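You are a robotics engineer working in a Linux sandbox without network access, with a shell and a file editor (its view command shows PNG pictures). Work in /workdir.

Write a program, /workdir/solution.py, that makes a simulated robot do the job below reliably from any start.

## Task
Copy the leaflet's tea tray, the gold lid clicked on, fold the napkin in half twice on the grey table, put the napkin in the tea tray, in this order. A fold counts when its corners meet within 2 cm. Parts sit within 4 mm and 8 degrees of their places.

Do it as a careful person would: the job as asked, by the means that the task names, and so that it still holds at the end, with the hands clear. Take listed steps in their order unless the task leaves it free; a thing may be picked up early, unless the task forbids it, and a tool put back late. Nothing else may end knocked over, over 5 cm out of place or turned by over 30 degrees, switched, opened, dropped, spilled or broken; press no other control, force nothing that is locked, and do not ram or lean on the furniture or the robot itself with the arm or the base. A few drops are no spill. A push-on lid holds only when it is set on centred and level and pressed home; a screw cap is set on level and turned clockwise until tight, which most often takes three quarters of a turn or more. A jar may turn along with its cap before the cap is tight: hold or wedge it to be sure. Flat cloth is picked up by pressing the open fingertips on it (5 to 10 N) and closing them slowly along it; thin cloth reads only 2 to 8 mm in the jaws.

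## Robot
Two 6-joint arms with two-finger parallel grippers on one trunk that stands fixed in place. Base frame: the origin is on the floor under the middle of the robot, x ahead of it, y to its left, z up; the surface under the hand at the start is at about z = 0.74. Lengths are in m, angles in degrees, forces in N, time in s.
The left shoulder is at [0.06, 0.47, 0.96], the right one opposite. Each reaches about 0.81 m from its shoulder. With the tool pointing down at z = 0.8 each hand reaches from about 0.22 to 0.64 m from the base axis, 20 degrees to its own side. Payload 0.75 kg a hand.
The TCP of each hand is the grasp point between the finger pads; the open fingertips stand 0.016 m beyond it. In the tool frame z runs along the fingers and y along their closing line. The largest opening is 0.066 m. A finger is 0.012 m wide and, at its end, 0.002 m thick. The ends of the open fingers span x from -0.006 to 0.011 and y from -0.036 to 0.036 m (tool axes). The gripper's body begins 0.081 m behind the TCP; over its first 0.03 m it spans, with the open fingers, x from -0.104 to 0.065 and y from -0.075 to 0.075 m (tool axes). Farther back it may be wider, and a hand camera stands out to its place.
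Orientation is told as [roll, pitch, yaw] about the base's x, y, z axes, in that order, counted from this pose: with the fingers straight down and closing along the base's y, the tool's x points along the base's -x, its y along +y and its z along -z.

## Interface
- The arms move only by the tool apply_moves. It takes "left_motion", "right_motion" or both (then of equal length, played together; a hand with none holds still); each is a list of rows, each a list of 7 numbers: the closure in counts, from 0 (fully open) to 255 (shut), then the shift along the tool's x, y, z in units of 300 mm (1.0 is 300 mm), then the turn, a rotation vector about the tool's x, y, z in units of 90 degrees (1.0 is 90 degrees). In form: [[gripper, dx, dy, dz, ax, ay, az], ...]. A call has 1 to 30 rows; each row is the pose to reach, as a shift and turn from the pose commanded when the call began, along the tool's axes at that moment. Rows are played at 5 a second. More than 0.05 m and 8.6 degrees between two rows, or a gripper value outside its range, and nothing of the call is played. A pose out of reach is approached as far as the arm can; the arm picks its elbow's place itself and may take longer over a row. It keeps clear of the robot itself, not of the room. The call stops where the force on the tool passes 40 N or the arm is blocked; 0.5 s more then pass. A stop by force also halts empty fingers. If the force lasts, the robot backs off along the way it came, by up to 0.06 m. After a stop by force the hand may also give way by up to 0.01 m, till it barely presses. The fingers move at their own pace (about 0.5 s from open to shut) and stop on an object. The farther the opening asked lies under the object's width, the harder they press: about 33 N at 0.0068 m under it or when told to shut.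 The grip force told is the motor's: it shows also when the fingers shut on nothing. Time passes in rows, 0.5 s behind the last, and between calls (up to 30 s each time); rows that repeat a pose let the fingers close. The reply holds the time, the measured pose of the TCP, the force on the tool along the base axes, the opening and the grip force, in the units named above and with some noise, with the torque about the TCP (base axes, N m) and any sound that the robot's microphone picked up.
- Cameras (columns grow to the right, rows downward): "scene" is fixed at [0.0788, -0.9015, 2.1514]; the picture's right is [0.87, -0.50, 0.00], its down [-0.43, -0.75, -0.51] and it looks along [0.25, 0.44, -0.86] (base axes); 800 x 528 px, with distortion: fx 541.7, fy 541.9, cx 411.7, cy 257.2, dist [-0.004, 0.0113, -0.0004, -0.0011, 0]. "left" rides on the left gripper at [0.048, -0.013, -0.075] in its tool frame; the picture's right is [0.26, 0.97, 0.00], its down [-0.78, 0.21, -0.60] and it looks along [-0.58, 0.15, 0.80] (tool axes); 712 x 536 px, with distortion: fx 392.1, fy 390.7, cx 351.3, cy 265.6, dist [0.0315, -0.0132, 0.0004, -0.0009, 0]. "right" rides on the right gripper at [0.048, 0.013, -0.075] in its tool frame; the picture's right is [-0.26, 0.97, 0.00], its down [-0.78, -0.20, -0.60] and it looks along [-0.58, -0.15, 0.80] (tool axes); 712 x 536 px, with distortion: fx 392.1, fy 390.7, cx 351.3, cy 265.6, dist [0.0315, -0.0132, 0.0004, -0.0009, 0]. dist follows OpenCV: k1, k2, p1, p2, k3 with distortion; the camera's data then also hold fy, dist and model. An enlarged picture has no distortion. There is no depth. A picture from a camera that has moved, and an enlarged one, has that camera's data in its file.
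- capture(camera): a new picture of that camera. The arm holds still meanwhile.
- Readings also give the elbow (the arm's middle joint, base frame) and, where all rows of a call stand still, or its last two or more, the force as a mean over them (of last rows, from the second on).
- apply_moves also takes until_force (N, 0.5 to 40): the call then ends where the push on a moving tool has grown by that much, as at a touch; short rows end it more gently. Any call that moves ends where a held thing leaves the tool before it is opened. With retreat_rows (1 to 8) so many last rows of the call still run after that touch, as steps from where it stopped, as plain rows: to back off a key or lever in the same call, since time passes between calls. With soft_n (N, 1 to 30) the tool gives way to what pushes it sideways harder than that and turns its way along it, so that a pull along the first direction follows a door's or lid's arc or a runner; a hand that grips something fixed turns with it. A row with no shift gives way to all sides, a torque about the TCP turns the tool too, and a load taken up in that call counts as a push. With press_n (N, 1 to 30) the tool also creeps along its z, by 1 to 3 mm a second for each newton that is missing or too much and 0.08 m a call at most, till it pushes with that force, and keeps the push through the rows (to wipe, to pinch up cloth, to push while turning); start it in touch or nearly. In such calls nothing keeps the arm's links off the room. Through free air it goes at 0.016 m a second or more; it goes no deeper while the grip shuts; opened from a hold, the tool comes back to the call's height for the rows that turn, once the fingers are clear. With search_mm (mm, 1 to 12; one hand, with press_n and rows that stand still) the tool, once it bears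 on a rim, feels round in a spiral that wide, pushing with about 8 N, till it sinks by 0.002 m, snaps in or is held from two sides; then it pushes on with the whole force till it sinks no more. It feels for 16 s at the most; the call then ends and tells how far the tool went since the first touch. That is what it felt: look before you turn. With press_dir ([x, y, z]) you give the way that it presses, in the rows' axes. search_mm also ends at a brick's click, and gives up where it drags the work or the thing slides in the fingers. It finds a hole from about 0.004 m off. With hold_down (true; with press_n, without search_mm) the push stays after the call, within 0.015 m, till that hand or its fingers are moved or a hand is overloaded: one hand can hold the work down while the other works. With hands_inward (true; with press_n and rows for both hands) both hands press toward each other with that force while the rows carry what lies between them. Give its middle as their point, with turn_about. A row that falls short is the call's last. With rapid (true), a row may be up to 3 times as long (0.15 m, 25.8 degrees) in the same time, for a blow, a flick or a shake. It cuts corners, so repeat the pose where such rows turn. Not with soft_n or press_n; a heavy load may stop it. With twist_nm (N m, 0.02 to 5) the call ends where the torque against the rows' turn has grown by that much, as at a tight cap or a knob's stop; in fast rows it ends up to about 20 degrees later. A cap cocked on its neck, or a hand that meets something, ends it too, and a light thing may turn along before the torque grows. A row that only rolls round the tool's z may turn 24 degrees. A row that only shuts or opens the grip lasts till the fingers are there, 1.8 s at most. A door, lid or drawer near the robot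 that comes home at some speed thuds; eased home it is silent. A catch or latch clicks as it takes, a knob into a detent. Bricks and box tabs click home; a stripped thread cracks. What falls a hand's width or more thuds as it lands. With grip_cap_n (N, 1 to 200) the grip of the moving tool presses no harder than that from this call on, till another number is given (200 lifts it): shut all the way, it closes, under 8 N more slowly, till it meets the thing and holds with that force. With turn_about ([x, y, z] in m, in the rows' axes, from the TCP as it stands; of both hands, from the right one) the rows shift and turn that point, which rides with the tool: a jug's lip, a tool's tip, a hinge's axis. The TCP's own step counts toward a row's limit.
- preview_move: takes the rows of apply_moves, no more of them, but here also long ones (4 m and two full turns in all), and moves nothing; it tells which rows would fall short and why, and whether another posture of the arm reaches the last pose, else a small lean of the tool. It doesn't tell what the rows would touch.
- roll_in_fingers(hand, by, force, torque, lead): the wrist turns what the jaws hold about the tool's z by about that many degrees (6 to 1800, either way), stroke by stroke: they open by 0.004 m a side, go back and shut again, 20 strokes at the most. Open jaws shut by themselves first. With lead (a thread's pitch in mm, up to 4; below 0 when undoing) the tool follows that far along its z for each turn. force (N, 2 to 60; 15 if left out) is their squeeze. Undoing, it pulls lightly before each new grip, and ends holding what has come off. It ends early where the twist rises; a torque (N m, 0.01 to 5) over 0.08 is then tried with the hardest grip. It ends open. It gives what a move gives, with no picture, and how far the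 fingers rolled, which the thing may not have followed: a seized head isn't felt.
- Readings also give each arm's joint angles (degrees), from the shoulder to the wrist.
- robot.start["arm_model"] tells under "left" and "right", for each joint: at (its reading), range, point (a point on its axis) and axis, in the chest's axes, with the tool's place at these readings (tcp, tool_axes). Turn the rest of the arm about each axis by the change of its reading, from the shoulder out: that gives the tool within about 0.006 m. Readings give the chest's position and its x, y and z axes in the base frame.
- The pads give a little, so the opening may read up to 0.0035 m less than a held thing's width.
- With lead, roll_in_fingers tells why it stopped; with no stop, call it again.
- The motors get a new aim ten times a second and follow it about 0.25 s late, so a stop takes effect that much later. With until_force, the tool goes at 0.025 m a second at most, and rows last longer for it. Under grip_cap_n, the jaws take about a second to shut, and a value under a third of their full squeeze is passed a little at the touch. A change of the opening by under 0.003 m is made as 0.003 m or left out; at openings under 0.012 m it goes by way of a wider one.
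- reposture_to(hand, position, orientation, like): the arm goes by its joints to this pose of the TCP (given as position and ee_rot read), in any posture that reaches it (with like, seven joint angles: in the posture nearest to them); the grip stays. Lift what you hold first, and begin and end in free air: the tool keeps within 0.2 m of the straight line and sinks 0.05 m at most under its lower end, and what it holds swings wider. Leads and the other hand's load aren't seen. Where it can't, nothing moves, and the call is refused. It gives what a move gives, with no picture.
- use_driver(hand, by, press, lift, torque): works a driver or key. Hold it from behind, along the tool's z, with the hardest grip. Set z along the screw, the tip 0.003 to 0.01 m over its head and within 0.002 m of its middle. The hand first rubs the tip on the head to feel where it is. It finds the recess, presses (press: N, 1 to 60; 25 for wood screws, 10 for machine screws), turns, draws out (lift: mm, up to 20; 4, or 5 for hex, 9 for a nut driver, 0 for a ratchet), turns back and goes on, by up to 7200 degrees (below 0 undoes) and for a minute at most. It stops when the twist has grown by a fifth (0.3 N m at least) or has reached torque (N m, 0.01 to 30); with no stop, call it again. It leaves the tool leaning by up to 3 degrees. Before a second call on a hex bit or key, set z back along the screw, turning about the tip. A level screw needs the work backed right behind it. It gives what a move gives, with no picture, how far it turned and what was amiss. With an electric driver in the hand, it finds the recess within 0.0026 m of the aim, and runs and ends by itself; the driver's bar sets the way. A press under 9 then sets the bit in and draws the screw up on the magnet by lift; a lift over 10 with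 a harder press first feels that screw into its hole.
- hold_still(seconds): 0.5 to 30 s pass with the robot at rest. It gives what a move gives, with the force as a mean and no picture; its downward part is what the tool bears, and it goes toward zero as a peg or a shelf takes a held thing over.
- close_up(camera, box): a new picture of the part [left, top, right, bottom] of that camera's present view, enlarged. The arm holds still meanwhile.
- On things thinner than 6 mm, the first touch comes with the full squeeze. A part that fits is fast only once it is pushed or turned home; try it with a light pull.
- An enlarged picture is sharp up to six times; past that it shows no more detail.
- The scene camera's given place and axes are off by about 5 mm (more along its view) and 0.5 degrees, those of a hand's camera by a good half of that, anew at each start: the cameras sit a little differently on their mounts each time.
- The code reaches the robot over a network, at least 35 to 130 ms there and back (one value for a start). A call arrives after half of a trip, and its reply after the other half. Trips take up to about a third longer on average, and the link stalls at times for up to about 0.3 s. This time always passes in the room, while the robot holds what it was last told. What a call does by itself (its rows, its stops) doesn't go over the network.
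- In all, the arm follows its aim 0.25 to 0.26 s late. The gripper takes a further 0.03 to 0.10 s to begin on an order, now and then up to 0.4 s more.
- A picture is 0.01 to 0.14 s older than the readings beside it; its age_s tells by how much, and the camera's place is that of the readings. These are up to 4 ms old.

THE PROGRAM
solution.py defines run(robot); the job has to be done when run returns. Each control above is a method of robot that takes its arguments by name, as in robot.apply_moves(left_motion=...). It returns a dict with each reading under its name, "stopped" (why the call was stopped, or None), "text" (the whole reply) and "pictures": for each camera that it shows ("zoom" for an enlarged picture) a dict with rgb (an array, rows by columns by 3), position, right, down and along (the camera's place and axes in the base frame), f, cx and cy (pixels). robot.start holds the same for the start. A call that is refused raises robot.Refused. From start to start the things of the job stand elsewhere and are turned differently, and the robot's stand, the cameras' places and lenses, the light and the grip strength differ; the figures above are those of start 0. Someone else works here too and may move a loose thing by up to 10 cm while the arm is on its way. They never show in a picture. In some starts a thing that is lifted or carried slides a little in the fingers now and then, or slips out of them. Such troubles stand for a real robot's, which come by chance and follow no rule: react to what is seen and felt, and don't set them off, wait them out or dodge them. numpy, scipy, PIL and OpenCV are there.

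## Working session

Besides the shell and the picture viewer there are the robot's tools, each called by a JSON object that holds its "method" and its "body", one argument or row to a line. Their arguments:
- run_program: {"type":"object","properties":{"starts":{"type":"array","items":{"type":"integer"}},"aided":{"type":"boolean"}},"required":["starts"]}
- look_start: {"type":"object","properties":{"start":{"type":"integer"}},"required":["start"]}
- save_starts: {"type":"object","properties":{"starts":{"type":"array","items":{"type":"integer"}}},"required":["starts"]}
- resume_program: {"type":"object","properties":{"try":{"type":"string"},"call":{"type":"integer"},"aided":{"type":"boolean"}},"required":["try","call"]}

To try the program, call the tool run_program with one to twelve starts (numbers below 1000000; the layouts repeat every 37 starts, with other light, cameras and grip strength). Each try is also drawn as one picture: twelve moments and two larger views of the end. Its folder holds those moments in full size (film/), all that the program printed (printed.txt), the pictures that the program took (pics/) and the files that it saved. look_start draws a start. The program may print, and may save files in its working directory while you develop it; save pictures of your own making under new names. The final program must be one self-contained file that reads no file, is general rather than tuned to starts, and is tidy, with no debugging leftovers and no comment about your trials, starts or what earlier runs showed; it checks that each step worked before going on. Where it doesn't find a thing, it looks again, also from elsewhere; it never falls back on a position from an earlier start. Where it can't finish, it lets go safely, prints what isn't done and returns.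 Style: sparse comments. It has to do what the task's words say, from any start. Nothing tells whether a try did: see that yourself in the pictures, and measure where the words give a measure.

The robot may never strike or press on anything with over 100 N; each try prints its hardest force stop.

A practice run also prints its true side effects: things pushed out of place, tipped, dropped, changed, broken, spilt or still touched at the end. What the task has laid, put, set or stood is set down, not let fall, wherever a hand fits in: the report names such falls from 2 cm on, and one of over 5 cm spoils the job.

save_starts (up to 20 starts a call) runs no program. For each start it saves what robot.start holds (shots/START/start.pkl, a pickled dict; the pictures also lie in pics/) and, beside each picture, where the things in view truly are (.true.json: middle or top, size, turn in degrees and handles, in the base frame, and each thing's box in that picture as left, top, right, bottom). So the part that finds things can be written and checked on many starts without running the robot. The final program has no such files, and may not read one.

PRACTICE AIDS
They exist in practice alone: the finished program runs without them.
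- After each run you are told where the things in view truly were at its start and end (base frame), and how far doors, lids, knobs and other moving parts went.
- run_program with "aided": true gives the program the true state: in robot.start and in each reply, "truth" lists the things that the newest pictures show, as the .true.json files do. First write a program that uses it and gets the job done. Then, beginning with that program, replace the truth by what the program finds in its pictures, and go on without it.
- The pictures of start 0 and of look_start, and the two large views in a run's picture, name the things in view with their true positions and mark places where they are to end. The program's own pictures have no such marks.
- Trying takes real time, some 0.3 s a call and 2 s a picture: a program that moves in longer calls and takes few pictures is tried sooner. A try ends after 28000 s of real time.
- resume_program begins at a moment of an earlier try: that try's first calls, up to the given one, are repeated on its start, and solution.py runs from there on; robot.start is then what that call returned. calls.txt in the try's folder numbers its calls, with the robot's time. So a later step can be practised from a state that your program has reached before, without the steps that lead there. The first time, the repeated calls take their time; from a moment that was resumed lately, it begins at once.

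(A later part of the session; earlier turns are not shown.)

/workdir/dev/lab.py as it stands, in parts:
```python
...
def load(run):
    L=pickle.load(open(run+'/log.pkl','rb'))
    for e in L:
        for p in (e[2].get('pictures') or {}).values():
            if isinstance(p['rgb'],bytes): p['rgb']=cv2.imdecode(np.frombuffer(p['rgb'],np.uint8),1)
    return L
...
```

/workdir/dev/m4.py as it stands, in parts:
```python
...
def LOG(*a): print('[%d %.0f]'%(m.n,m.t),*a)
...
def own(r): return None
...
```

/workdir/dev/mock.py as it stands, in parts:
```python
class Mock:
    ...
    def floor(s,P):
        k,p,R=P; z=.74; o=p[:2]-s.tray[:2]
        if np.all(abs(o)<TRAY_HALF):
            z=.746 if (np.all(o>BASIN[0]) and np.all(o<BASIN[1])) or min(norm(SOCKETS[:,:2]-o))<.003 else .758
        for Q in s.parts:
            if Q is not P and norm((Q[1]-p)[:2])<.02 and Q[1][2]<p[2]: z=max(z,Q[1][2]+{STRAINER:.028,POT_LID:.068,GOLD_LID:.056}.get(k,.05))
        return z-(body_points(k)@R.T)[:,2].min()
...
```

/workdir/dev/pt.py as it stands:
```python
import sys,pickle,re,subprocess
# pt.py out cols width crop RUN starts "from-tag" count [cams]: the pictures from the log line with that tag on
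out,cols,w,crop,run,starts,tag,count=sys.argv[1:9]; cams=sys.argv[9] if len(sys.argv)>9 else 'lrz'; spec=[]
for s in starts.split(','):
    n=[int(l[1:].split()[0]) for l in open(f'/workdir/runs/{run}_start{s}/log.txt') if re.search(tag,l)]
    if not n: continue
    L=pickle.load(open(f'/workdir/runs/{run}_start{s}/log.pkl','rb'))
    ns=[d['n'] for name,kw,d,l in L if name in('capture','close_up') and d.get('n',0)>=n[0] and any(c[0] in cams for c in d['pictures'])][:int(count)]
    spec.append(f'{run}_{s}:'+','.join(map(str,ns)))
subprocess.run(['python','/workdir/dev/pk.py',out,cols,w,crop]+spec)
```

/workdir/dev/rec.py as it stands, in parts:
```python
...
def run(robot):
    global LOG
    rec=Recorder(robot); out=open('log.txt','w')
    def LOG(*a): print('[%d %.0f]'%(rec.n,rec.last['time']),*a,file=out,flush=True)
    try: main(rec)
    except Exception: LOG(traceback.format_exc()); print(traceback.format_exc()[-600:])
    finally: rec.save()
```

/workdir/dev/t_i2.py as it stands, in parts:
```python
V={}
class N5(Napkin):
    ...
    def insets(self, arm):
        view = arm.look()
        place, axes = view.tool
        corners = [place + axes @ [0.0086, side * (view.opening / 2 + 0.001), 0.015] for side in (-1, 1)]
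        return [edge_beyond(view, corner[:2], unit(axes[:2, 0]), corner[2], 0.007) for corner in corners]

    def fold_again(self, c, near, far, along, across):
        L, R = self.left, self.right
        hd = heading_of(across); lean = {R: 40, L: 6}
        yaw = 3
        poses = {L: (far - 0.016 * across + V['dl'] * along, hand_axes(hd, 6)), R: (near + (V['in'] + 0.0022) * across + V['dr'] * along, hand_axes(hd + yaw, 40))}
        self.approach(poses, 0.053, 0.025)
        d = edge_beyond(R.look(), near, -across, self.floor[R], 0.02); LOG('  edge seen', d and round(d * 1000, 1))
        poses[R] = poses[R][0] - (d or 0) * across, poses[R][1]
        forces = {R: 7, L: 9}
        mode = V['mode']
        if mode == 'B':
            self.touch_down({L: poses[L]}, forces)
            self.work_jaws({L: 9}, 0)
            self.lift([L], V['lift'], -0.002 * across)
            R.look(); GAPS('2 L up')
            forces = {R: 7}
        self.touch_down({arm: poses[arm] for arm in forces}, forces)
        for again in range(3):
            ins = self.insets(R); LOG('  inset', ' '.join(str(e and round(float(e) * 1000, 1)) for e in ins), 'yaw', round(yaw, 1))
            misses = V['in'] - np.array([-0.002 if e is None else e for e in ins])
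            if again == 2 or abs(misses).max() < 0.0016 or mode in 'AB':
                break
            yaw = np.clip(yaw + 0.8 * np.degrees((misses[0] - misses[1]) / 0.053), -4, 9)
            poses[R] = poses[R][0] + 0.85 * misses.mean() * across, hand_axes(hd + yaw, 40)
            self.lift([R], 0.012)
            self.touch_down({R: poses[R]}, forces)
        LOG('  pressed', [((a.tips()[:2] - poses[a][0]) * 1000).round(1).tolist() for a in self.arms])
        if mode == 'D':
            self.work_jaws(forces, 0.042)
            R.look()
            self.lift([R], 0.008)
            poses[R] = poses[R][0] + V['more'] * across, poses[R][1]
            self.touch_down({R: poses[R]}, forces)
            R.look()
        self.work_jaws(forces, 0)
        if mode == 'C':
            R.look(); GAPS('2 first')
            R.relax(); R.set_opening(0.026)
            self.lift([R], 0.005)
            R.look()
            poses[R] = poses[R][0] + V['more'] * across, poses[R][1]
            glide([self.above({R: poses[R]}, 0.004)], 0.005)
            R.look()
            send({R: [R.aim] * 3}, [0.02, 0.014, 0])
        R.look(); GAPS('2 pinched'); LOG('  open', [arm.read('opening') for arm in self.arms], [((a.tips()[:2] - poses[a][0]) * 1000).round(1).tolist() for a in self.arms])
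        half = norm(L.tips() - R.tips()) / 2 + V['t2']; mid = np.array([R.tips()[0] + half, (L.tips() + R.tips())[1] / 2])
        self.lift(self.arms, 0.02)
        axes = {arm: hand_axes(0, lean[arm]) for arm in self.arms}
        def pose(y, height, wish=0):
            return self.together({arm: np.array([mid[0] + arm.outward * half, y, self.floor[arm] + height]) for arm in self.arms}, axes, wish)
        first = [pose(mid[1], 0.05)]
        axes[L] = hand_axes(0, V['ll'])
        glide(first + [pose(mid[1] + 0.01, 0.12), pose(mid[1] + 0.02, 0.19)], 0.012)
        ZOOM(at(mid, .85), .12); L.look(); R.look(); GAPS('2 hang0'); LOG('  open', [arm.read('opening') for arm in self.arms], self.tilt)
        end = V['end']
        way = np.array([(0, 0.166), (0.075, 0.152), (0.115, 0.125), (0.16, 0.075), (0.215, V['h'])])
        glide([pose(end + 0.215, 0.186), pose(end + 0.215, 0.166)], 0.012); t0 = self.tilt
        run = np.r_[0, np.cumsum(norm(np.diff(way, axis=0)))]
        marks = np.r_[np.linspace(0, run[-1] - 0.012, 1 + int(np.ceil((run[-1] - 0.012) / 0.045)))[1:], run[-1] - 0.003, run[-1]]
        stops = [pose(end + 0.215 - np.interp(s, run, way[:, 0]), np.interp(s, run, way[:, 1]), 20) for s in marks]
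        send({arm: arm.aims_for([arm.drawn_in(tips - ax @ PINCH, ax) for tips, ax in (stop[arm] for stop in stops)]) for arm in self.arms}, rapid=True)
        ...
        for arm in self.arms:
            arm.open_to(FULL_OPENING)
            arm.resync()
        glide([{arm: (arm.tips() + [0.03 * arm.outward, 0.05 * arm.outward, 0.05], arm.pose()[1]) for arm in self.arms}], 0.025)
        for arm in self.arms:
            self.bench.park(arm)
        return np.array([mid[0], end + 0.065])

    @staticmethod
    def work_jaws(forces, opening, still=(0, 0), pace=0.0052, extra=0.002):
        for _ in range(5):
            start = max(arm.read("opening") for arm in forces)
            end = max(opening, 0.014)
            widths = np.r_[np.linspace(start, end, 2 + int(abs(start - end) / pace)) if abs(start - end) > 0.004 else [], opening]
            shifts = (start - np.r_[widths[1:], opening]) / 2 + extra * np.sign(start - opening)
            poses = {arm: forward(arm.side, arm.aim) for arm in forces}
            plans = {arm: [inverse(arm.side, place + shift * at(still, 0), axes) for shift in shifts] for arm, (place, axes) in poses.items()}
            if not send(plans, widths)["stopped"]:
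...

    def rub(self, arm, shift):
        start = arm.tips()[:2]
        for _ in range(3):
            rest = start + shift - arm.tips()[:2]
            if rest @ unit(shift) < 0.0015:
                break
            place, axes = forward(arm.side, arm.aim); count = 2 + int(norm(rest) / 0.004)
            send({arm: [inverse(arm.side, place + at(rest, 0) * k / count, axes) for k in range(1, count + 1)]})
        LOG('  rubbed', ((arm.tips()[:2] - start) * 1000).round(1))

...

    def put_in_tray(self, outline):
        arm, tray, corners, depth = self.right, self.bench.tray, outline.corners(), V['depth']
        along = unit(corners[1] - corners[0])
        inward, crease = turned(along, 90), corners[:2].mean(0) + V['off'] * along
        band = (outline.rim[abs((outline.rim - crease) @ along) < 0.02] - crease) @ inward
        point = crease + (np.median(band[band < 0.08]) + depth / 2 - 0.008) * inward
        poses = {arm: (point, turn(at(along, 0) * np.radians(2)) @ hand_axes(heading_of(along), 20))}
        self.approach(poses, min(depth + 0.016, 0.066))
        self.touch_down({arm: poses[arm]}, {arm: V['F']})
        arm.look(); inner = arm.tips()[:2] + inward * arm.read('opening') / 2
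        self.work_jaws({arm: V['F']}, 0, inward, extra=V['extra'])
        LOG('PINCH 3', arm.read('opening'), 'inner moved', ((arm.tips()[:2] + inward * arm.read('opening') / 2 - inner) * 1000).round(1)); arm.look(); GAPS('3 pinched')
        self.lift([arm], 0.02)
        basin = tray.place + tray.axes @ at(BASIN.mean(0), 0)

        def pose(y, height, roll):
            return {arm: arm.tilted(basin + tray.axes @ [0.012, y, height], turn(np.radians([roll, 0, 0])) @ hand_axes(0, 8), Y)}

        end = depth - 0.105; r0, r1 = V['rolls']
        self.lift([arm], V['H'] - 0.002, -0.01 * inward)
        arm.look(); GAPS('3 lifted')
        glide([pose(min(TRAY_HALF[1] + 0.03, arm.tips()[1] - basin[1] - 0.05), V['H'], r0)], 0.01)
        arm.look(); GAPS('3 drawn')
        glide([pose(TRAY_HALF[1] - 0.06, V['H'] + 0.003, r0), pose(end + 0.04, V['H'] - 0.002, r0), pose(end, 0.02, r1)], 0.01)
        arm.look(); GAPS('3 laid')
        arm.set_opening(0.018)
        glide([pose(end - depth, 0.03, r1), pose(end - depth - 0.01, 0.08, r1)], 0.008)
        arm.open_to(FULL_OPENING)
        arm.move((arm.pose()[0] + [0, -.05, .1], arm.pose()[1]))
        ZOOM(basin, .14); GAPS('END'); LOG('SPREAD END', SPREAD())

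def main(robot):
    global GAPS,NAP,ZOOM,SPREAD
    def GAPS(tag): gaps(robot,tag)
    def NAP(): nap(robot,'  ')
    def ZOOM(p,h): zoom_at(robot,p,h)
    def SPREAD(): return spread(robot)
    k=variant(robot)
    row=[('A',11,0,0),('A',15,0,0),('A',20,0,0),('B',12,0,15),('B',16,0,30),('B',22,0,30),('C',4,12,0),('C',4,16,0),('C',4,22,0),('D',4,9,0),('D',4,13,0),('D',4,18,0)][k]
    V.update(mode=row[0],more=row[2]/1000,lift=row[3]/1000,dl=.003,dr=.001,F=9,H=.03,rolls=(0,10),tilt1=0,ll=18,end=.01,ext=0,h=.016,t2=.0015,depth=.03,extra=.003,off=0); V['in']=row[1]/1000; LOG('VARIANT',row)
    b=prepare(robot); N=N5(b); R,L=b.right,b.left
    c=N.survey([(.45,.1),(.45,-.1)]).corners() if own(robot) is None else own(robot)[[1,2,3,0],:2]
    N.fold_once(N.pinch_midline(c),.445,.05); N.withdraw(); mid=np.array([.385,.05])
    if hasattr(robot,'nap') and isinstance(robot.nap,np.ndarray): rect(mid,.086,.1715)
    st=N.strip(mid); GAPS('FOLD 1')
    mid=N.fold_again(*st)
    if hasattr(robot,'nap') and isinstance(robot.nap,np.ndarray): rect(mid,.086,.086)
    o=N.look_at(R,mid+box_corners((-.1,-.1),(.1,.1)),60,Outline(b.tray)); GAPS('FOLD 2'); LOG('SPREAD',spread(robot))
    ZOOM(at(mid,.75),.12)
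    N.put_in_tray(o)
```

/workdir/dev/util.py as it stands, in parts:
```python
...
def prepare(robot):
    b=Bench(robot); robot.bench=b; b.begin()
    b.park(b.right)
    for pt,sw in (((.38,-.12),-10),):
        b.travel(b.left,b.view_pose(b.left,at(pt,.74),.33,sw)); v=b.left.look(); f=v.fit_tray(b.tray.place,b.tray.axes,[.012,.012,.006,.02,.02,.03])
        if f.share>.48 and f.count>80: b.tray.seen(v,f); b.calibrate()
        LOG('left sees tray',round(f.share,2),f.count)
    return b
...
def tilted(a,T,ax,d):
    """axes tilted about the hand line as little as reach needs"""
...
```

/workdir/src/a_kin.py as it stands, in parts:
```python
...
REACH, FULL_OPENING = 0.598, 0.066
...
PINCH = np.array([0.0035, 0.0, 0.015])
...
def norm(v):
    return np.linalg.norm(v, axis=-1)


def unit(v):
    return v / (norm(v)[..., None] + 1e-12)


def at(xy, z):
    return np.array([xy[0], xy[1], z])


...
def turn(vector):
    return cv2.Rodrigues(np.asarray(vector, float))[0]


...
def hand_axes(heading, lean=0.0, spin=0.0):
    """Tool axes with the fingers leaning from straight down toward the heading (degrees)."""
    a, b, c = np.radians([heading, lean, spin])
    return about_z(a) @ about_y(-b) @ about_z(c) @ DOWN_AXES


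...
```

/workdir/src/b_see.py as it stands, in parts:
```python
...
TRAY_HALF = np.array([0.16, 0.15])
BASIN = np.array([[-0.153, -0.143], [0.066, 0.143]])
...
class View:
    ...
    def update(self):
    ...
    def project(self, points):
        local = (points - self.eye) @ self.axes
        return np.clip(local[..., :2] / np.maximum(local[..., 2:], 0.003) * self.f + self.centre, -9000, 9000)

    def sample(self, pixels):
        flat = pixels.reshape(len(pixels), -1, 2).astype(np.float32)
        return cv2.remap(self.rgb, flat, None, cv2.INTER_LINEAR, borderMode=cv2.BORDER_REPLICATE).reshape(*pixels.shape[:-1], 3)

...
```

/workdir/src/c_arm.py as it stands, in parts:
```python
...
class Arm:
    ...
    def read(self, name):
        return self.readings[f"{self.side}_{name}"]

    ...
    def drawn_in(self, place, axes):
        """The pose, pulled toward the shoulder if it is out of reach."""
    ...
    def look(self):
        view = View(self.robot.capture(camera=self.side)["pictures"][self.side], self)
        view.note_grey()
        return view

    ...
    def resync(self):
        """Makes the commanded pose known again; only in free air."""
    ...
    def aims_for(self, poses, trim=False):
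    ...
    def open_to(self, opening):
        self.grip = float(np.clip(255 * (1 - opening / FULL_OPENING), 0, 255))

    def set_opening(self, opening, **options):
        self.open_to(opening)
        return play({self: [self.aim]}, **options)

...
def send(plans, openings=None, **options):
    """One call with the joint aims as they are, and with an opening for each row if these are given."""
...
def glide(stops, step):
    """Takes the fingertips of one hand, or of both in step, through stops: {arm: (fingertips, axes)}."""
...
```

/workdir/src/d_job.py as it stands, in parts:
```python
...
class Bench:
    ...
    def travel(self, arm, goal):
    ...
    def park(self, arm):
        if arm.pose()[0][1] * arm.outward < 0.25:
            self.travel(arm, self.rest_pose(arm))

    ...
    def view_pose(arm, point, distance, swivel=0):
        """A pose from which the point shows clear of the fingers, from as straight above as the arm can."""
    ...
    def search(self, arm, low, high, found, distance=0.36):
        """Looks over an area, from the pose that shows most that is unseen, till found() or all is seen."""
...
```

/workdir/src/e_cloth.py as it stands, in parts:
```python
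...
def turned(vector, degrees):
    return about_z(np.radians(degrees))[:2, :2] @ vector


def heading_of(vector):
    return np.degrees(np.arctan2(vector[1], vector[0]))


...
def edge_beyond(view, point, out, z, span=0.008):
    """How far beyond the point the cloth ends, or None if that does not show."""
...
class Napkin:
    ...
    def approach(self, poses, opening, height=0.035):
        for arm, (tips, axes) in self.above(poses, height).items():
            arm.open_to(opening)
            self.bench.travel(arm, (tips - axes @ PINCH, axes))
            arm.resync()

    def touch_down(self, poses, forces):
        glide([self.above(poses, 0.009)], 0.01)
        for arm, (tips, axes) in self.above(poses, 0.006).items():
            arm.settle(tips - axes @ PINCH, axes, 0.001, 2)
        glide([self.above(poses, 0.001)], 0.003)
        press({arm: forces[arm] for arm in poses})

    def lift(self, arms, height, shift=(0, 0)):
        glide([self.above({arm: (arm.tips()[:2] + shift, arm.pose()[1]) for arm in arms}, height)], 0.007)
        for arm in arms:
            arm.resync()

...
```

View /workdir/dev/n083.jpg

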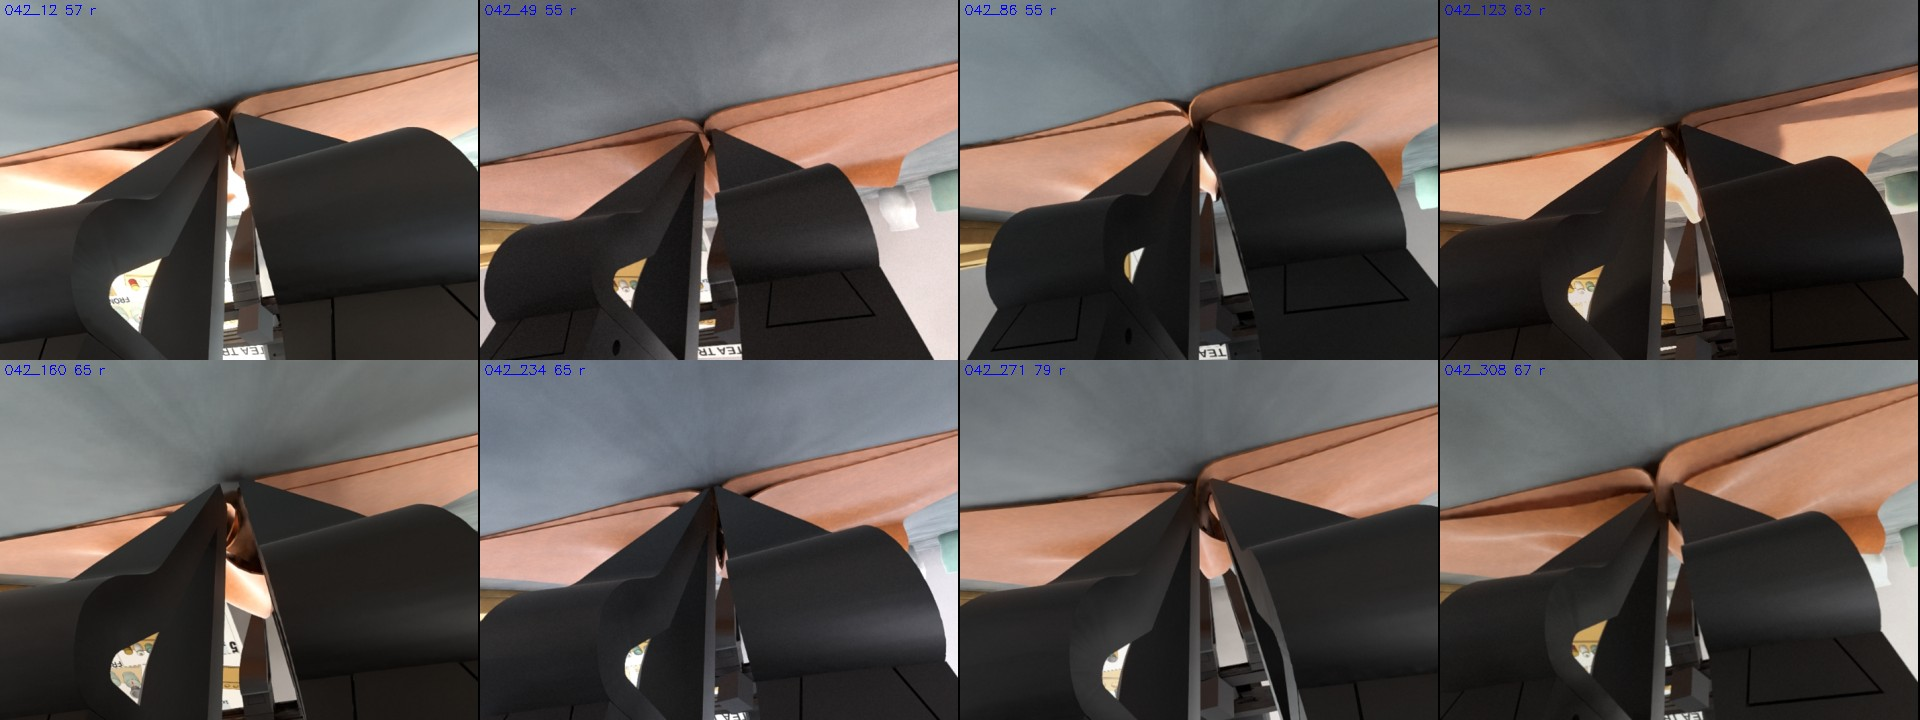

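```bash
cd /workdir; python dev/pt.py dev/n084.jpg 4 480 - 042 12,49,86,123,160,234,271,308 "2 hang0" 1 r; K=0 python dev/m4.py 49 t_i2 | grep -E "HANDGAP|Q5|DRAWN|2 "; grep -l "SHORT.*meet" runs/04[01]_start*/log.txt
```

```text
8
[50 116]   bulge -0.9 crease -3.0 width 172 skew 1.7
[61 138] 2 pinched [[446.0, 63.0, 740.0], [307.0, 40.0, 743.0]] [4, 39]
[65 149] 2 hang0 [[451.0, 72.0, 929.0], [307.0, 72.0, 929.0]] [18, 40]
[68 162] 2 laid [[451.0, 10.0, 755.0], [307.0, 10.0, 755.0]] [18, 40]
[75 181] FOLD 2 [[417.0, 331.0, 935.0], [382.0, -51.0, 1026.0]] [0, -2]
[82 194] PINCH 3 0.002 inner moved [ 0.6 -2. ]
runs/040_start308/log.txt
runs/041_start197/log.txt
runs/041_start271/log.txt
runs/041_start308/log.txt
runs/041_start345/log.txt
runs/041_start49/log.txt
```

View /workdir/dev/n084.jpg

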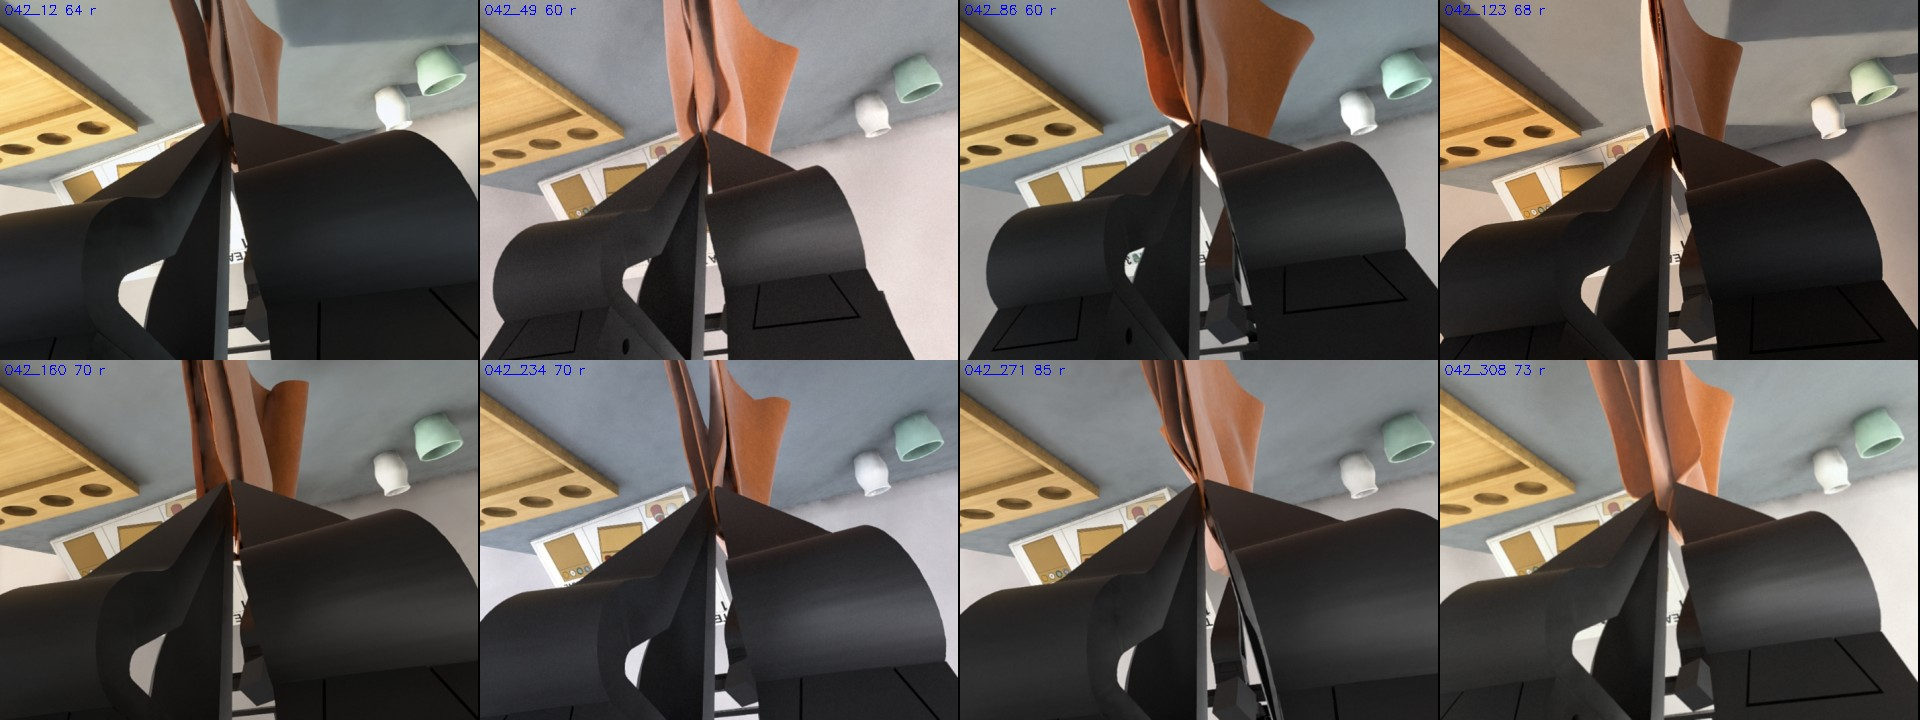

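```bash
cd /workdir; python - <<'E'
import re,pickle,subprocess
spec=[]
for s in (197,86,160,345):
    L=pickle.load(open(f'runs/041_start{s}/log.pkl','rb'))
    n=[int(l[1:].split()[0]) for l in open(f'runs/041_start{s}/log.txt') if re.search('PINCH 3',l)][0]
    ns=[d['n'] for name,kw,d,l in L if name=='capture' and kw['camera']=='right']
    before=[k for k in ns if k<=n][-2:]; after=[k for k in ns if k>n][:2]
    spec.append(f'041_{s}:'+','.join(map(str,before+after)))
subprocess.run(['python','dev/pk.py','dev/n085.jpg','4','480','-']+spec)
E
```

```text
16
```

View /workdir/dev/n085.jpg

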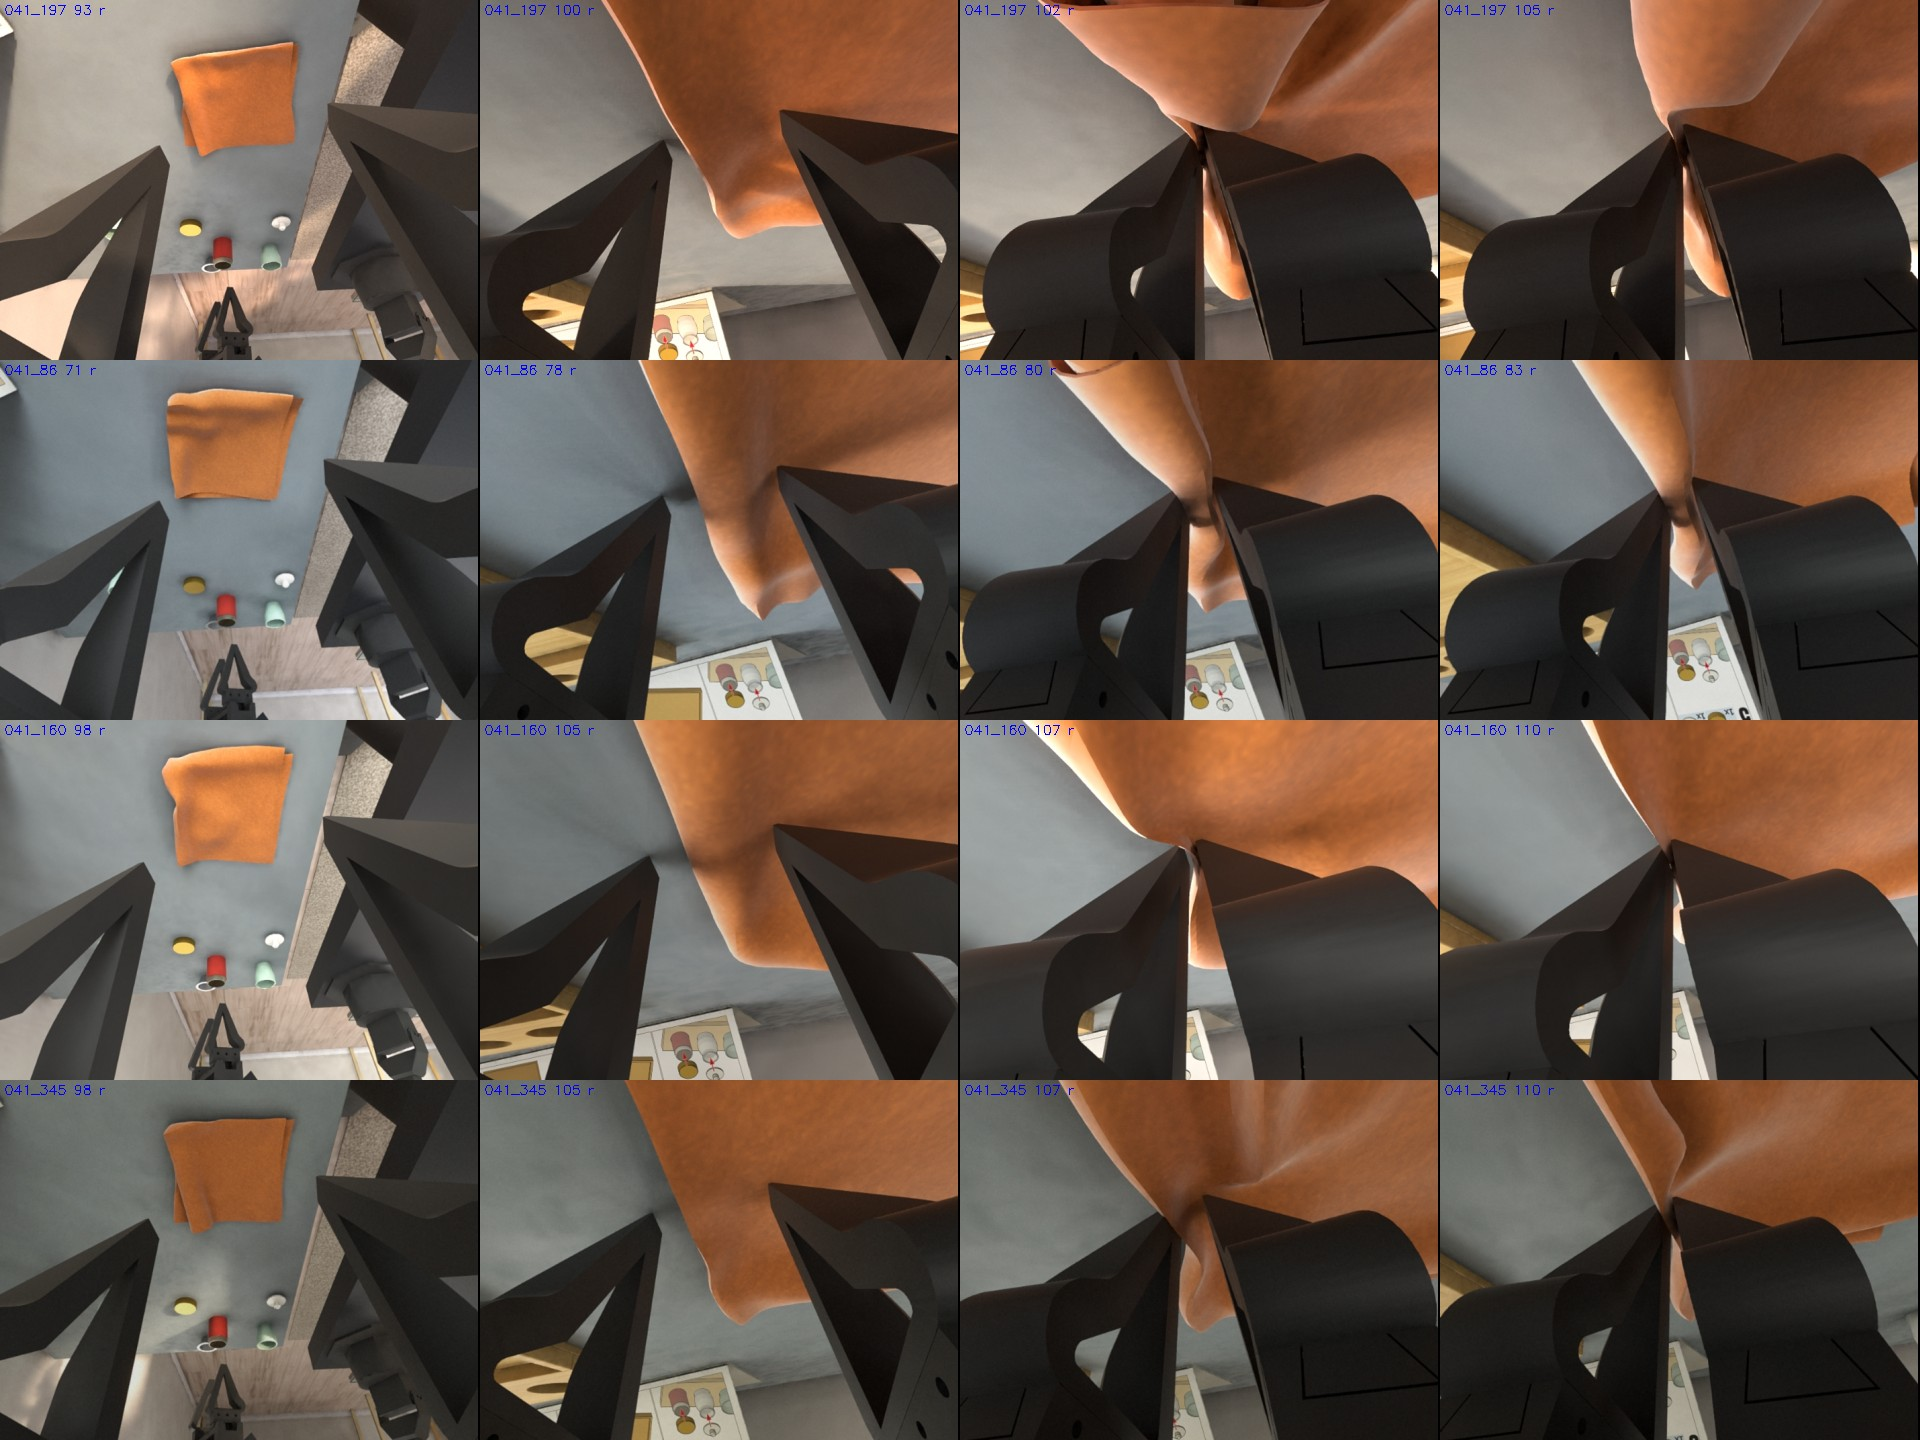

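```bash
cd /workdir; python - <<'E'
s=open('dev/t_i2.py').read()
a=s.index("    def fold_again"); b=s.index("    @staticmethod\n    def work_jaws")
s=s[:a]+'''    def fold_again(self, c, near, far, along, across):
        L, R = self.left, self.right
        hd = heading_of(across)
        poses = {L: (far - V['li'] * across + V['dl'] * along, hand_axes(hd, 6)), R: (near + (V['in'] + 0.0022) * across + V['dr'] * along, hand_axes(hd + 2, 40))}
        self.approach(poses, 0.053, 0.025)
        d = edge_beyond(R.look(), near, -across, self.floor[R], 0.02); LOG('  edge seen', d and round(d * 1000, 1))
        poses[R] = poses[R][0] - (d or 0) * across, poses[R][1]
        forces = {R: 7, L: 9}
        self.touch_down(poses, forces)
        LOG('  inset', ' '.join(str(e and round(float(e) * 1000, 1)) for e in self.insets(R)))
        LOG('  pressed', [((a.tips()[:2] - poses[a][0]) * 1000).round(1).tolist() for a in self.arms])
        self.work_jaws(forces, 0)
        R.look(); GAPS('2 pinched'); LOG('  open', [arm.read('opening') for arm in self.arms], [((a.tips()[:2] - poses[a][0]) * 1000).round(1).tolist() for a in self.arms])
        half = norm(L.tips() - R.tips()) / 2 + V['t2']; mid = np.array([R.tips()[0] + half, (L.tips() + R.tips())[1] / 2])
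        self.lift(self.arms, 0.02)

        def pose(y, height, wish=0):
            leans, wishes, poses = {R: 40, L: np.interp(y, (0.02, 0.12), (16, 6))}, {R: wish * V['rt'], L: wish * 10}, {}
            for arm in self.arms:
                tips = np.array([mid[0] + arm.outward * half, y, self.floor[arm] + height])
                poses[arm] = arm.tilted(tips, turn(np.radians([wishes[arm], 0, 0])) @ hand_axes(0, leans[arm]), Y)
            self.tilt = [round(np.degrees(np.arcsin(poses[arm][1][2, 1]))) for arm in self.arms]
            return poses
        glide([pose(mid[1], 0.05), pose(mid[1] + 0.01, 0.12), pose(mid[1] + 0.02, 0.19)], 0.012)
        ZOOM(at(mid, .85), .12); R.look(); GAPS('2 hang0'); LOG('  open', [arm.read('opening') for arm in self.arms], self.tilt)
        end = V['end']
        way = np.array([(0, 0.166), (0.075, 0.152), (0.115, 0.125), (0.16, 0.075), (0.215, V['h'])])
        glide([pose(end + 0.215, 0.186), pose(end + 0.215, 0.166)], 0.012); t0 = self.tilt
        for arm in self.arms:
            arm.resync()
        run = np.r_[0, np.cumsum(norm(np.diff(way, axis=0)))]
        marks = np.r_[np.linspace(0, run[-1] - 0.012, 1 + int(np.ceil((run[-1] - 0.012) / 0.045)))[1:], run[-1] - 0.003, run[-1]]
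        stops = [pose(end + 0.215 - np.interp(s, run, way[:, 0]), np.interp(s, run, way[:, 1]), s / run[-1]) for s in marks]
        send({arm: arm.aims_for([arm.drawn_in(tips - ax @ PINCH, ax) for tips, ax in (stop[arm] for stop in stops)]) for arm in self.arms}, rapid=True)
        ZOOM(np.array([mid[0], .08, .75]), .12); GAPS('2 laid'); LOG('  tilts', t0, self.tilt)
        self.base = (L.tips() + R.tips())[:2] / 2
        if V['stand']:
            glide([pose(end + 0.004, 0.009, 1)], 0.004)
            self.base = (L.tips() + R.tips())[:2] / 2
            send({arm: [arm.aim] for arm in self.arms}, [0.024])
            glide([pose(end + 0.004, 0.05)], 0.008)
        else:
            send({arm: [arm.aim] for arm in self.arms}, [0.018])
            glide([pose(end - 0.02, 0.024, 1), pose(end - 0.024, 0.045)], 0.008)
        for arm in self.arms:
            arm.open_to(FULL_OPENING)
            arm.resync()
        glide([{arm: (arm.tips() + [0.03 * arm.outward, 0.05 * arm.outward, 0.05], arm.pose()[1]) for arm in self.arms}], 0.025)
        for arm in self.arms:
            self.bench.park(arm)
        return np.array([mid[0], end + 0.065])

'''+s[b:]
a=s.index("    def rub(self"); b=s.index("def main")
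s=s[:a]+'''    def put_in_tray(self, outline):
        arm, tray, corners, depth = self.right, self.bench.tray, outline.corners(), V['depth']
        along = unit(corners[1] - corners[0])
        inward, crease = turned(along, 90), corners[:2].mean(0)
        band = (outline.rim[abs((outline.rim - crease) @ along) < 0.02] - crease) @ inward
        point = crease + (np.median(band[band < 0.08]) + depth / 2 - 0.008) * inward
        opening = depth + 0.016
        LOG('  crease from base', round((point - (depth / 2 - 0.008) * inward - self.base) @ inward * 1000, 1))
        if V['stand']:
            along, inward, opening = X, Y, 0.056
            point = np.array([crease[0], self.base[1] + V['stand'] - opening / 2])
        poses = {arm: (point, turn(at(along, 0) * np.radians(2)) @ hand_axes(heading_of(along), 20))}
        self.approach(poses, opening, 0.045)
        arm.look()
        self.touch_down({arm: poses[arm]}, {arm: V['F']})
        arm.look(); inner = arm.tips()[:2] + inward * arm.read('opening') / 2
        self.work_jaws({arm: V['F']}, 0, inward, extra=V['extra'])
        LOG('PINCH 3', arm.read('opening'), 'inner moved', ((arm.tips()[:2] + inward * arm.read('opening') / 2 - inner) * 1000).round(1)); arm.look(); GAPS('3 pinched')
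        self.lift([arm], 0.02)
        basin = tray.place + tray.axes @ at(BASIN.mean(0), 0)

        def pose(y, height, roll):
            return {arm: arm.tilted(basin + tray.axes @ [0.012, y, height], turn(np.radians([roll, 0, 0])) @ hand_axes(0, 8), Y)}

        end = -0.085; r0, r1 = V['rolls']
        self.lift([arm], V['H'] - 0.002, -0.01 * inward)
        arm.look(); GAPS('3 lifted'); LOG('  open', arm.read('opening'))
        glide([pose(min(TRAY_HALF[1] + 0.03, arm.tips()[1] - basin[1] - 0.05), V['H'], r0), pose(TRAY_HALF[1] - 0.06, V['H'] + 0.003, r0), pose(end + 0.04, V['H'] - 0.002, r0), pose(end, 0.02, r1)], 0.01)
        arm.look(); GAPS('3 laid')
        arm.set_opening(0.018)
        glide([pose(end - 0.025, 0.03, r1), pose(end - 0.035, 0.08, r1)], 0.008)
        arm.open_to(FULL_OPENING)
        guess = basin[:2] + [0.012 - 0.06, end + 0.15]
        self.bench.travel(arm, self.bench.view_pose(arm, at(guess, 0.75), 0.17, -20)); arm.resync()
        view = arm.look(); GAPS('IN TRAY'); LOG('SPREAD TRAY', SPREAD())
        self.floor[arm] = basin[2] + 0.009
        k = OWN()
        shift = np.array([0.012, 0.018]) if k is None else (k[3] - k[0])[:2] - [0.004, 0.002]
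        steps = np.arange(-0.04, 0.04, 0.0005)
        points = guess + np.linspace(-0.008, 0.008, 9)[:, None, None] * X + steps[:, None] * Y
        colours = view.sample(view.project(np.dstack([points, np.full(points.shape[:2], basin[2] + 0.008)])))
        red = np.log((colours[..., 0] + 5) / (colours[..., 1] + 5)).mean(0)
        fall = np.array([red[i - 8:i].mean() - red[i:i + 8].mean() for i in range(8, len(red) - 8)])
        edge = guess + steps[8 + np.argmax(fall)] * Y
        LOG('  edge', ((edge - guess) * 1000).round(1), 'fall', fall.max().round(2), 'shift', (shift * 1000).round(1))
        if shift[1] > 0.005:
            way = turned(Y, np.clip(heading_of(shift) - 90, -35, 0))
            amount = min(shift @ way, 0.03)
            anchor = edge - 0.004 * Y + 0.05 * way[0] * X
            opening = 0.056
            poses = {arm: (anchor - opening / 2 * way, hand_axes(heading_of(way) - 90, 6))}
            self.approach(poses, opening, 0.03)
            self.touch_down(poses, {arm: V['Fa']})
            arm.look()
            self.work_jaws({arm: V['Fa']}, opening - amount, way, extra=0.001)
            arm.look(); GAPS('RUBBED')
            self.lift([arm], 0.04)
            arm.open_to(FULL_OPENING)
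            self.bench.travel(arm, self.bench.view_pose(arm, at(guess, 0.75), 0.17, -20))
            arm.look()
        GAPS('END'); LOG('SPREAD END', SPREAD())

'''+s[b:]
a=s.index("    row=[("); b=s.index("    b=prepare(robot)")
s=s[:a]+'''    row=[(12,0,30,0,5),(12,0,10,12,5),(16,0,30,0,8),(16,0,10,18,8),(12,-2,30,0,3),(12,-2,10,12,3),(16,-2,30,0,5),(16,-2,10,18,5),(12,2,30,0,8),(12,2,10,18,8),(16,2,30,0,3),(16,2,10,12,3)][k]
    V.update(li=.016,dl=.002,dr=.001,F=9,H=.033,rolls=(5,15),tilt1=0,end=.02,h=.016,t2=row[1]/1000,rt=row[2],stand=row[3]/1000,Fa=row[4],depth=.03,extra=.003); V['in']=row[0]/1000; LOG('VARIANT',row)
'''+s[b:]
s=s.replace("global GAPS,NAP,ZOOM,SPREAD","global GAPS,NAP,ZOOM,SPREAD,OWN\n    def OWN(): return own(robot)")
open('dev/t_j2.py','w').write(s)
E
K=0 python dev/m4.py 49 t_j2 2>&1 | tail -32; K=3 python dev/m4.py 49 t_j2 2>&1 | tail -22
```

```text
[13 21] left sees tray 0.84 446
[26 41]   corners left [[0.0, -2.0], [-2.0, -2.0]]
[28 44]   corners right [[-2.0, -2.0], [0.0, 0.0]]
[36 64] PINCH 1 [(0.002, np.float64(0.7386)), (0.002, np.float64(0.7386))]
[50 116]   length -1 340
[50 116]   length 1 342
[50 116]   bulge -0.9 crease -3.0 width 172 skew 1.7
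[50 116] FOLD 1 [[344.0, 110.0, 1055.0], [417.0, -331.0, 935.0]] [-10, 0]
[53 123]   edge seen 2.2
[59 133]   inset 11.0 5.8
[59 133]   pressed [[-5.8, 5.4], [-4.1, -11.0]]
[61 138] 2 pinched [[446.0, 62.0, 740.0], [308.0, 40.0, 743.0]] [4, 39]
[61 138]   open [0.002, 0.002] [[-9.8, 9.2], [-4.1, -10.9]]
[64 149] 2 hang0 [[448.0, 71.0, 929.0], [308.0, 71.0, 929.0]] [11, 40]
[64 149]   open [0.002, 0.002] [0, 0]
[66 162] 2 laid [[448.0, 20.0, 755.0], [308.0, 20.0, 755.0]] [16, 40]
[66 162]   tilts [0, 49] [10, 29]
[73 184] FOLD 2 [[417.0, 331.0, 935.0], [387.0, -60.0, 1017.0]] [0, -3]
[73 184] SPREAD None
[73 184]   crease from base -20.0
[81 196] PINCH 3 0.002 inner moved [ 0.9 -1.5]
[82 196] 3 pinched [[417.0, 331.0, 935.0], [371.0, 19.0, 741.0]] [0, 19]
[85 199] 3 lifted [[417.0, 331.0, 935.0], [371.0, 9.0, 770.0]] [0, 19]
[85 199]   open 0.002
[88 209] 3 laid [[417.0, 331.0, 935.0], [408.0, -369.0, 760.0]] [0, 8]
[92 215] IN TRAY [[417.0, 331.0, 935.0], [358.0, -213.0, 811.0]] [0, -17]
[92 215] SPREAD TRAY None
[92 215]   edge [ 0.  34.5] fall 0.0 shift [12. 18.]
[100 225] RUBBED [[417.0, 331.0, 935.0], [362.0, -208.0, 744.0]] [0, 4]
[103 230] END [[417.0, 331.0, 935.0], [358.0, -213.0, 811.0]] [0, -17]
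[103 230] SPREAD END None
real 15.713972806930542 sim 230.20000000000002 calls 103
[59 133]   pressed [[-5.8, 5.4], [-4.1, -11.1]]
[61 138] 2 pinched [[446.0, 62.0, 740.0], [312.0, 40.0, 743.0]] [4, 39]
[61 138]   open [0.002, 0.002] [[-9.8, 9.2], [-4.1, -11.0]]
[64 149] 2 hang0 [[448.0, 71.0, 929.0], [312.0, 71.0, 929.0]] [11, 40]
[64 149]   open [0.002, 0.002] [0, 0]
[66 162] 2 laid [[448.0, 20.0, 755.0], [312.0, 20.0, 754.0]] [16, 40]
[66 162]   tilts [0, 49] [10, 10]
[74 185] FOLD 2 [[417.0, 331.0, 935.0], [389.0, -60.0, 1017.0]] [0, -3]
[74 185] SPREAD None
[74 185]   crease from base -24.0
[82 198] PINCH 3 0.002 inner moved [ 1.3 -1.4]
[83 198] 3 pinched [[417.0, 331.0, 935.0], [374.0, 31.0, 741.0]] [0, 18]
[86 201] 3 lifted [[417.0, 331.0, 935.0], [374.0, 21.0, 770.0]] [0, 18]
[86 201]   open 0.002
[89 211] 3 laid [[417.0, 331.0, 935.0], [408.0, -369.0, 760.0]] [0, 8]
[93 217] IN TRAY [[417.0, 331.0, 935.0], [358.0, -213.0, 811.0]] [0, -17]
[93 217] SPREAD TRAY None
[93 217]   edge [ 0.  34.5] fall 0.0 shift [12. 18.]
[101 227] RUBBED [[417.0, 331.0, 935.0], [361.0, -210.0, 741.0]] [0, 4]
[104 232] END [[417.0, 331.0, 935.0], [358.0, -213.0, 811.0]] [0, -17]
[104 232] SPREAD END None
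real 15.197090864181519 sim 232.20000000000002 calls 104
```

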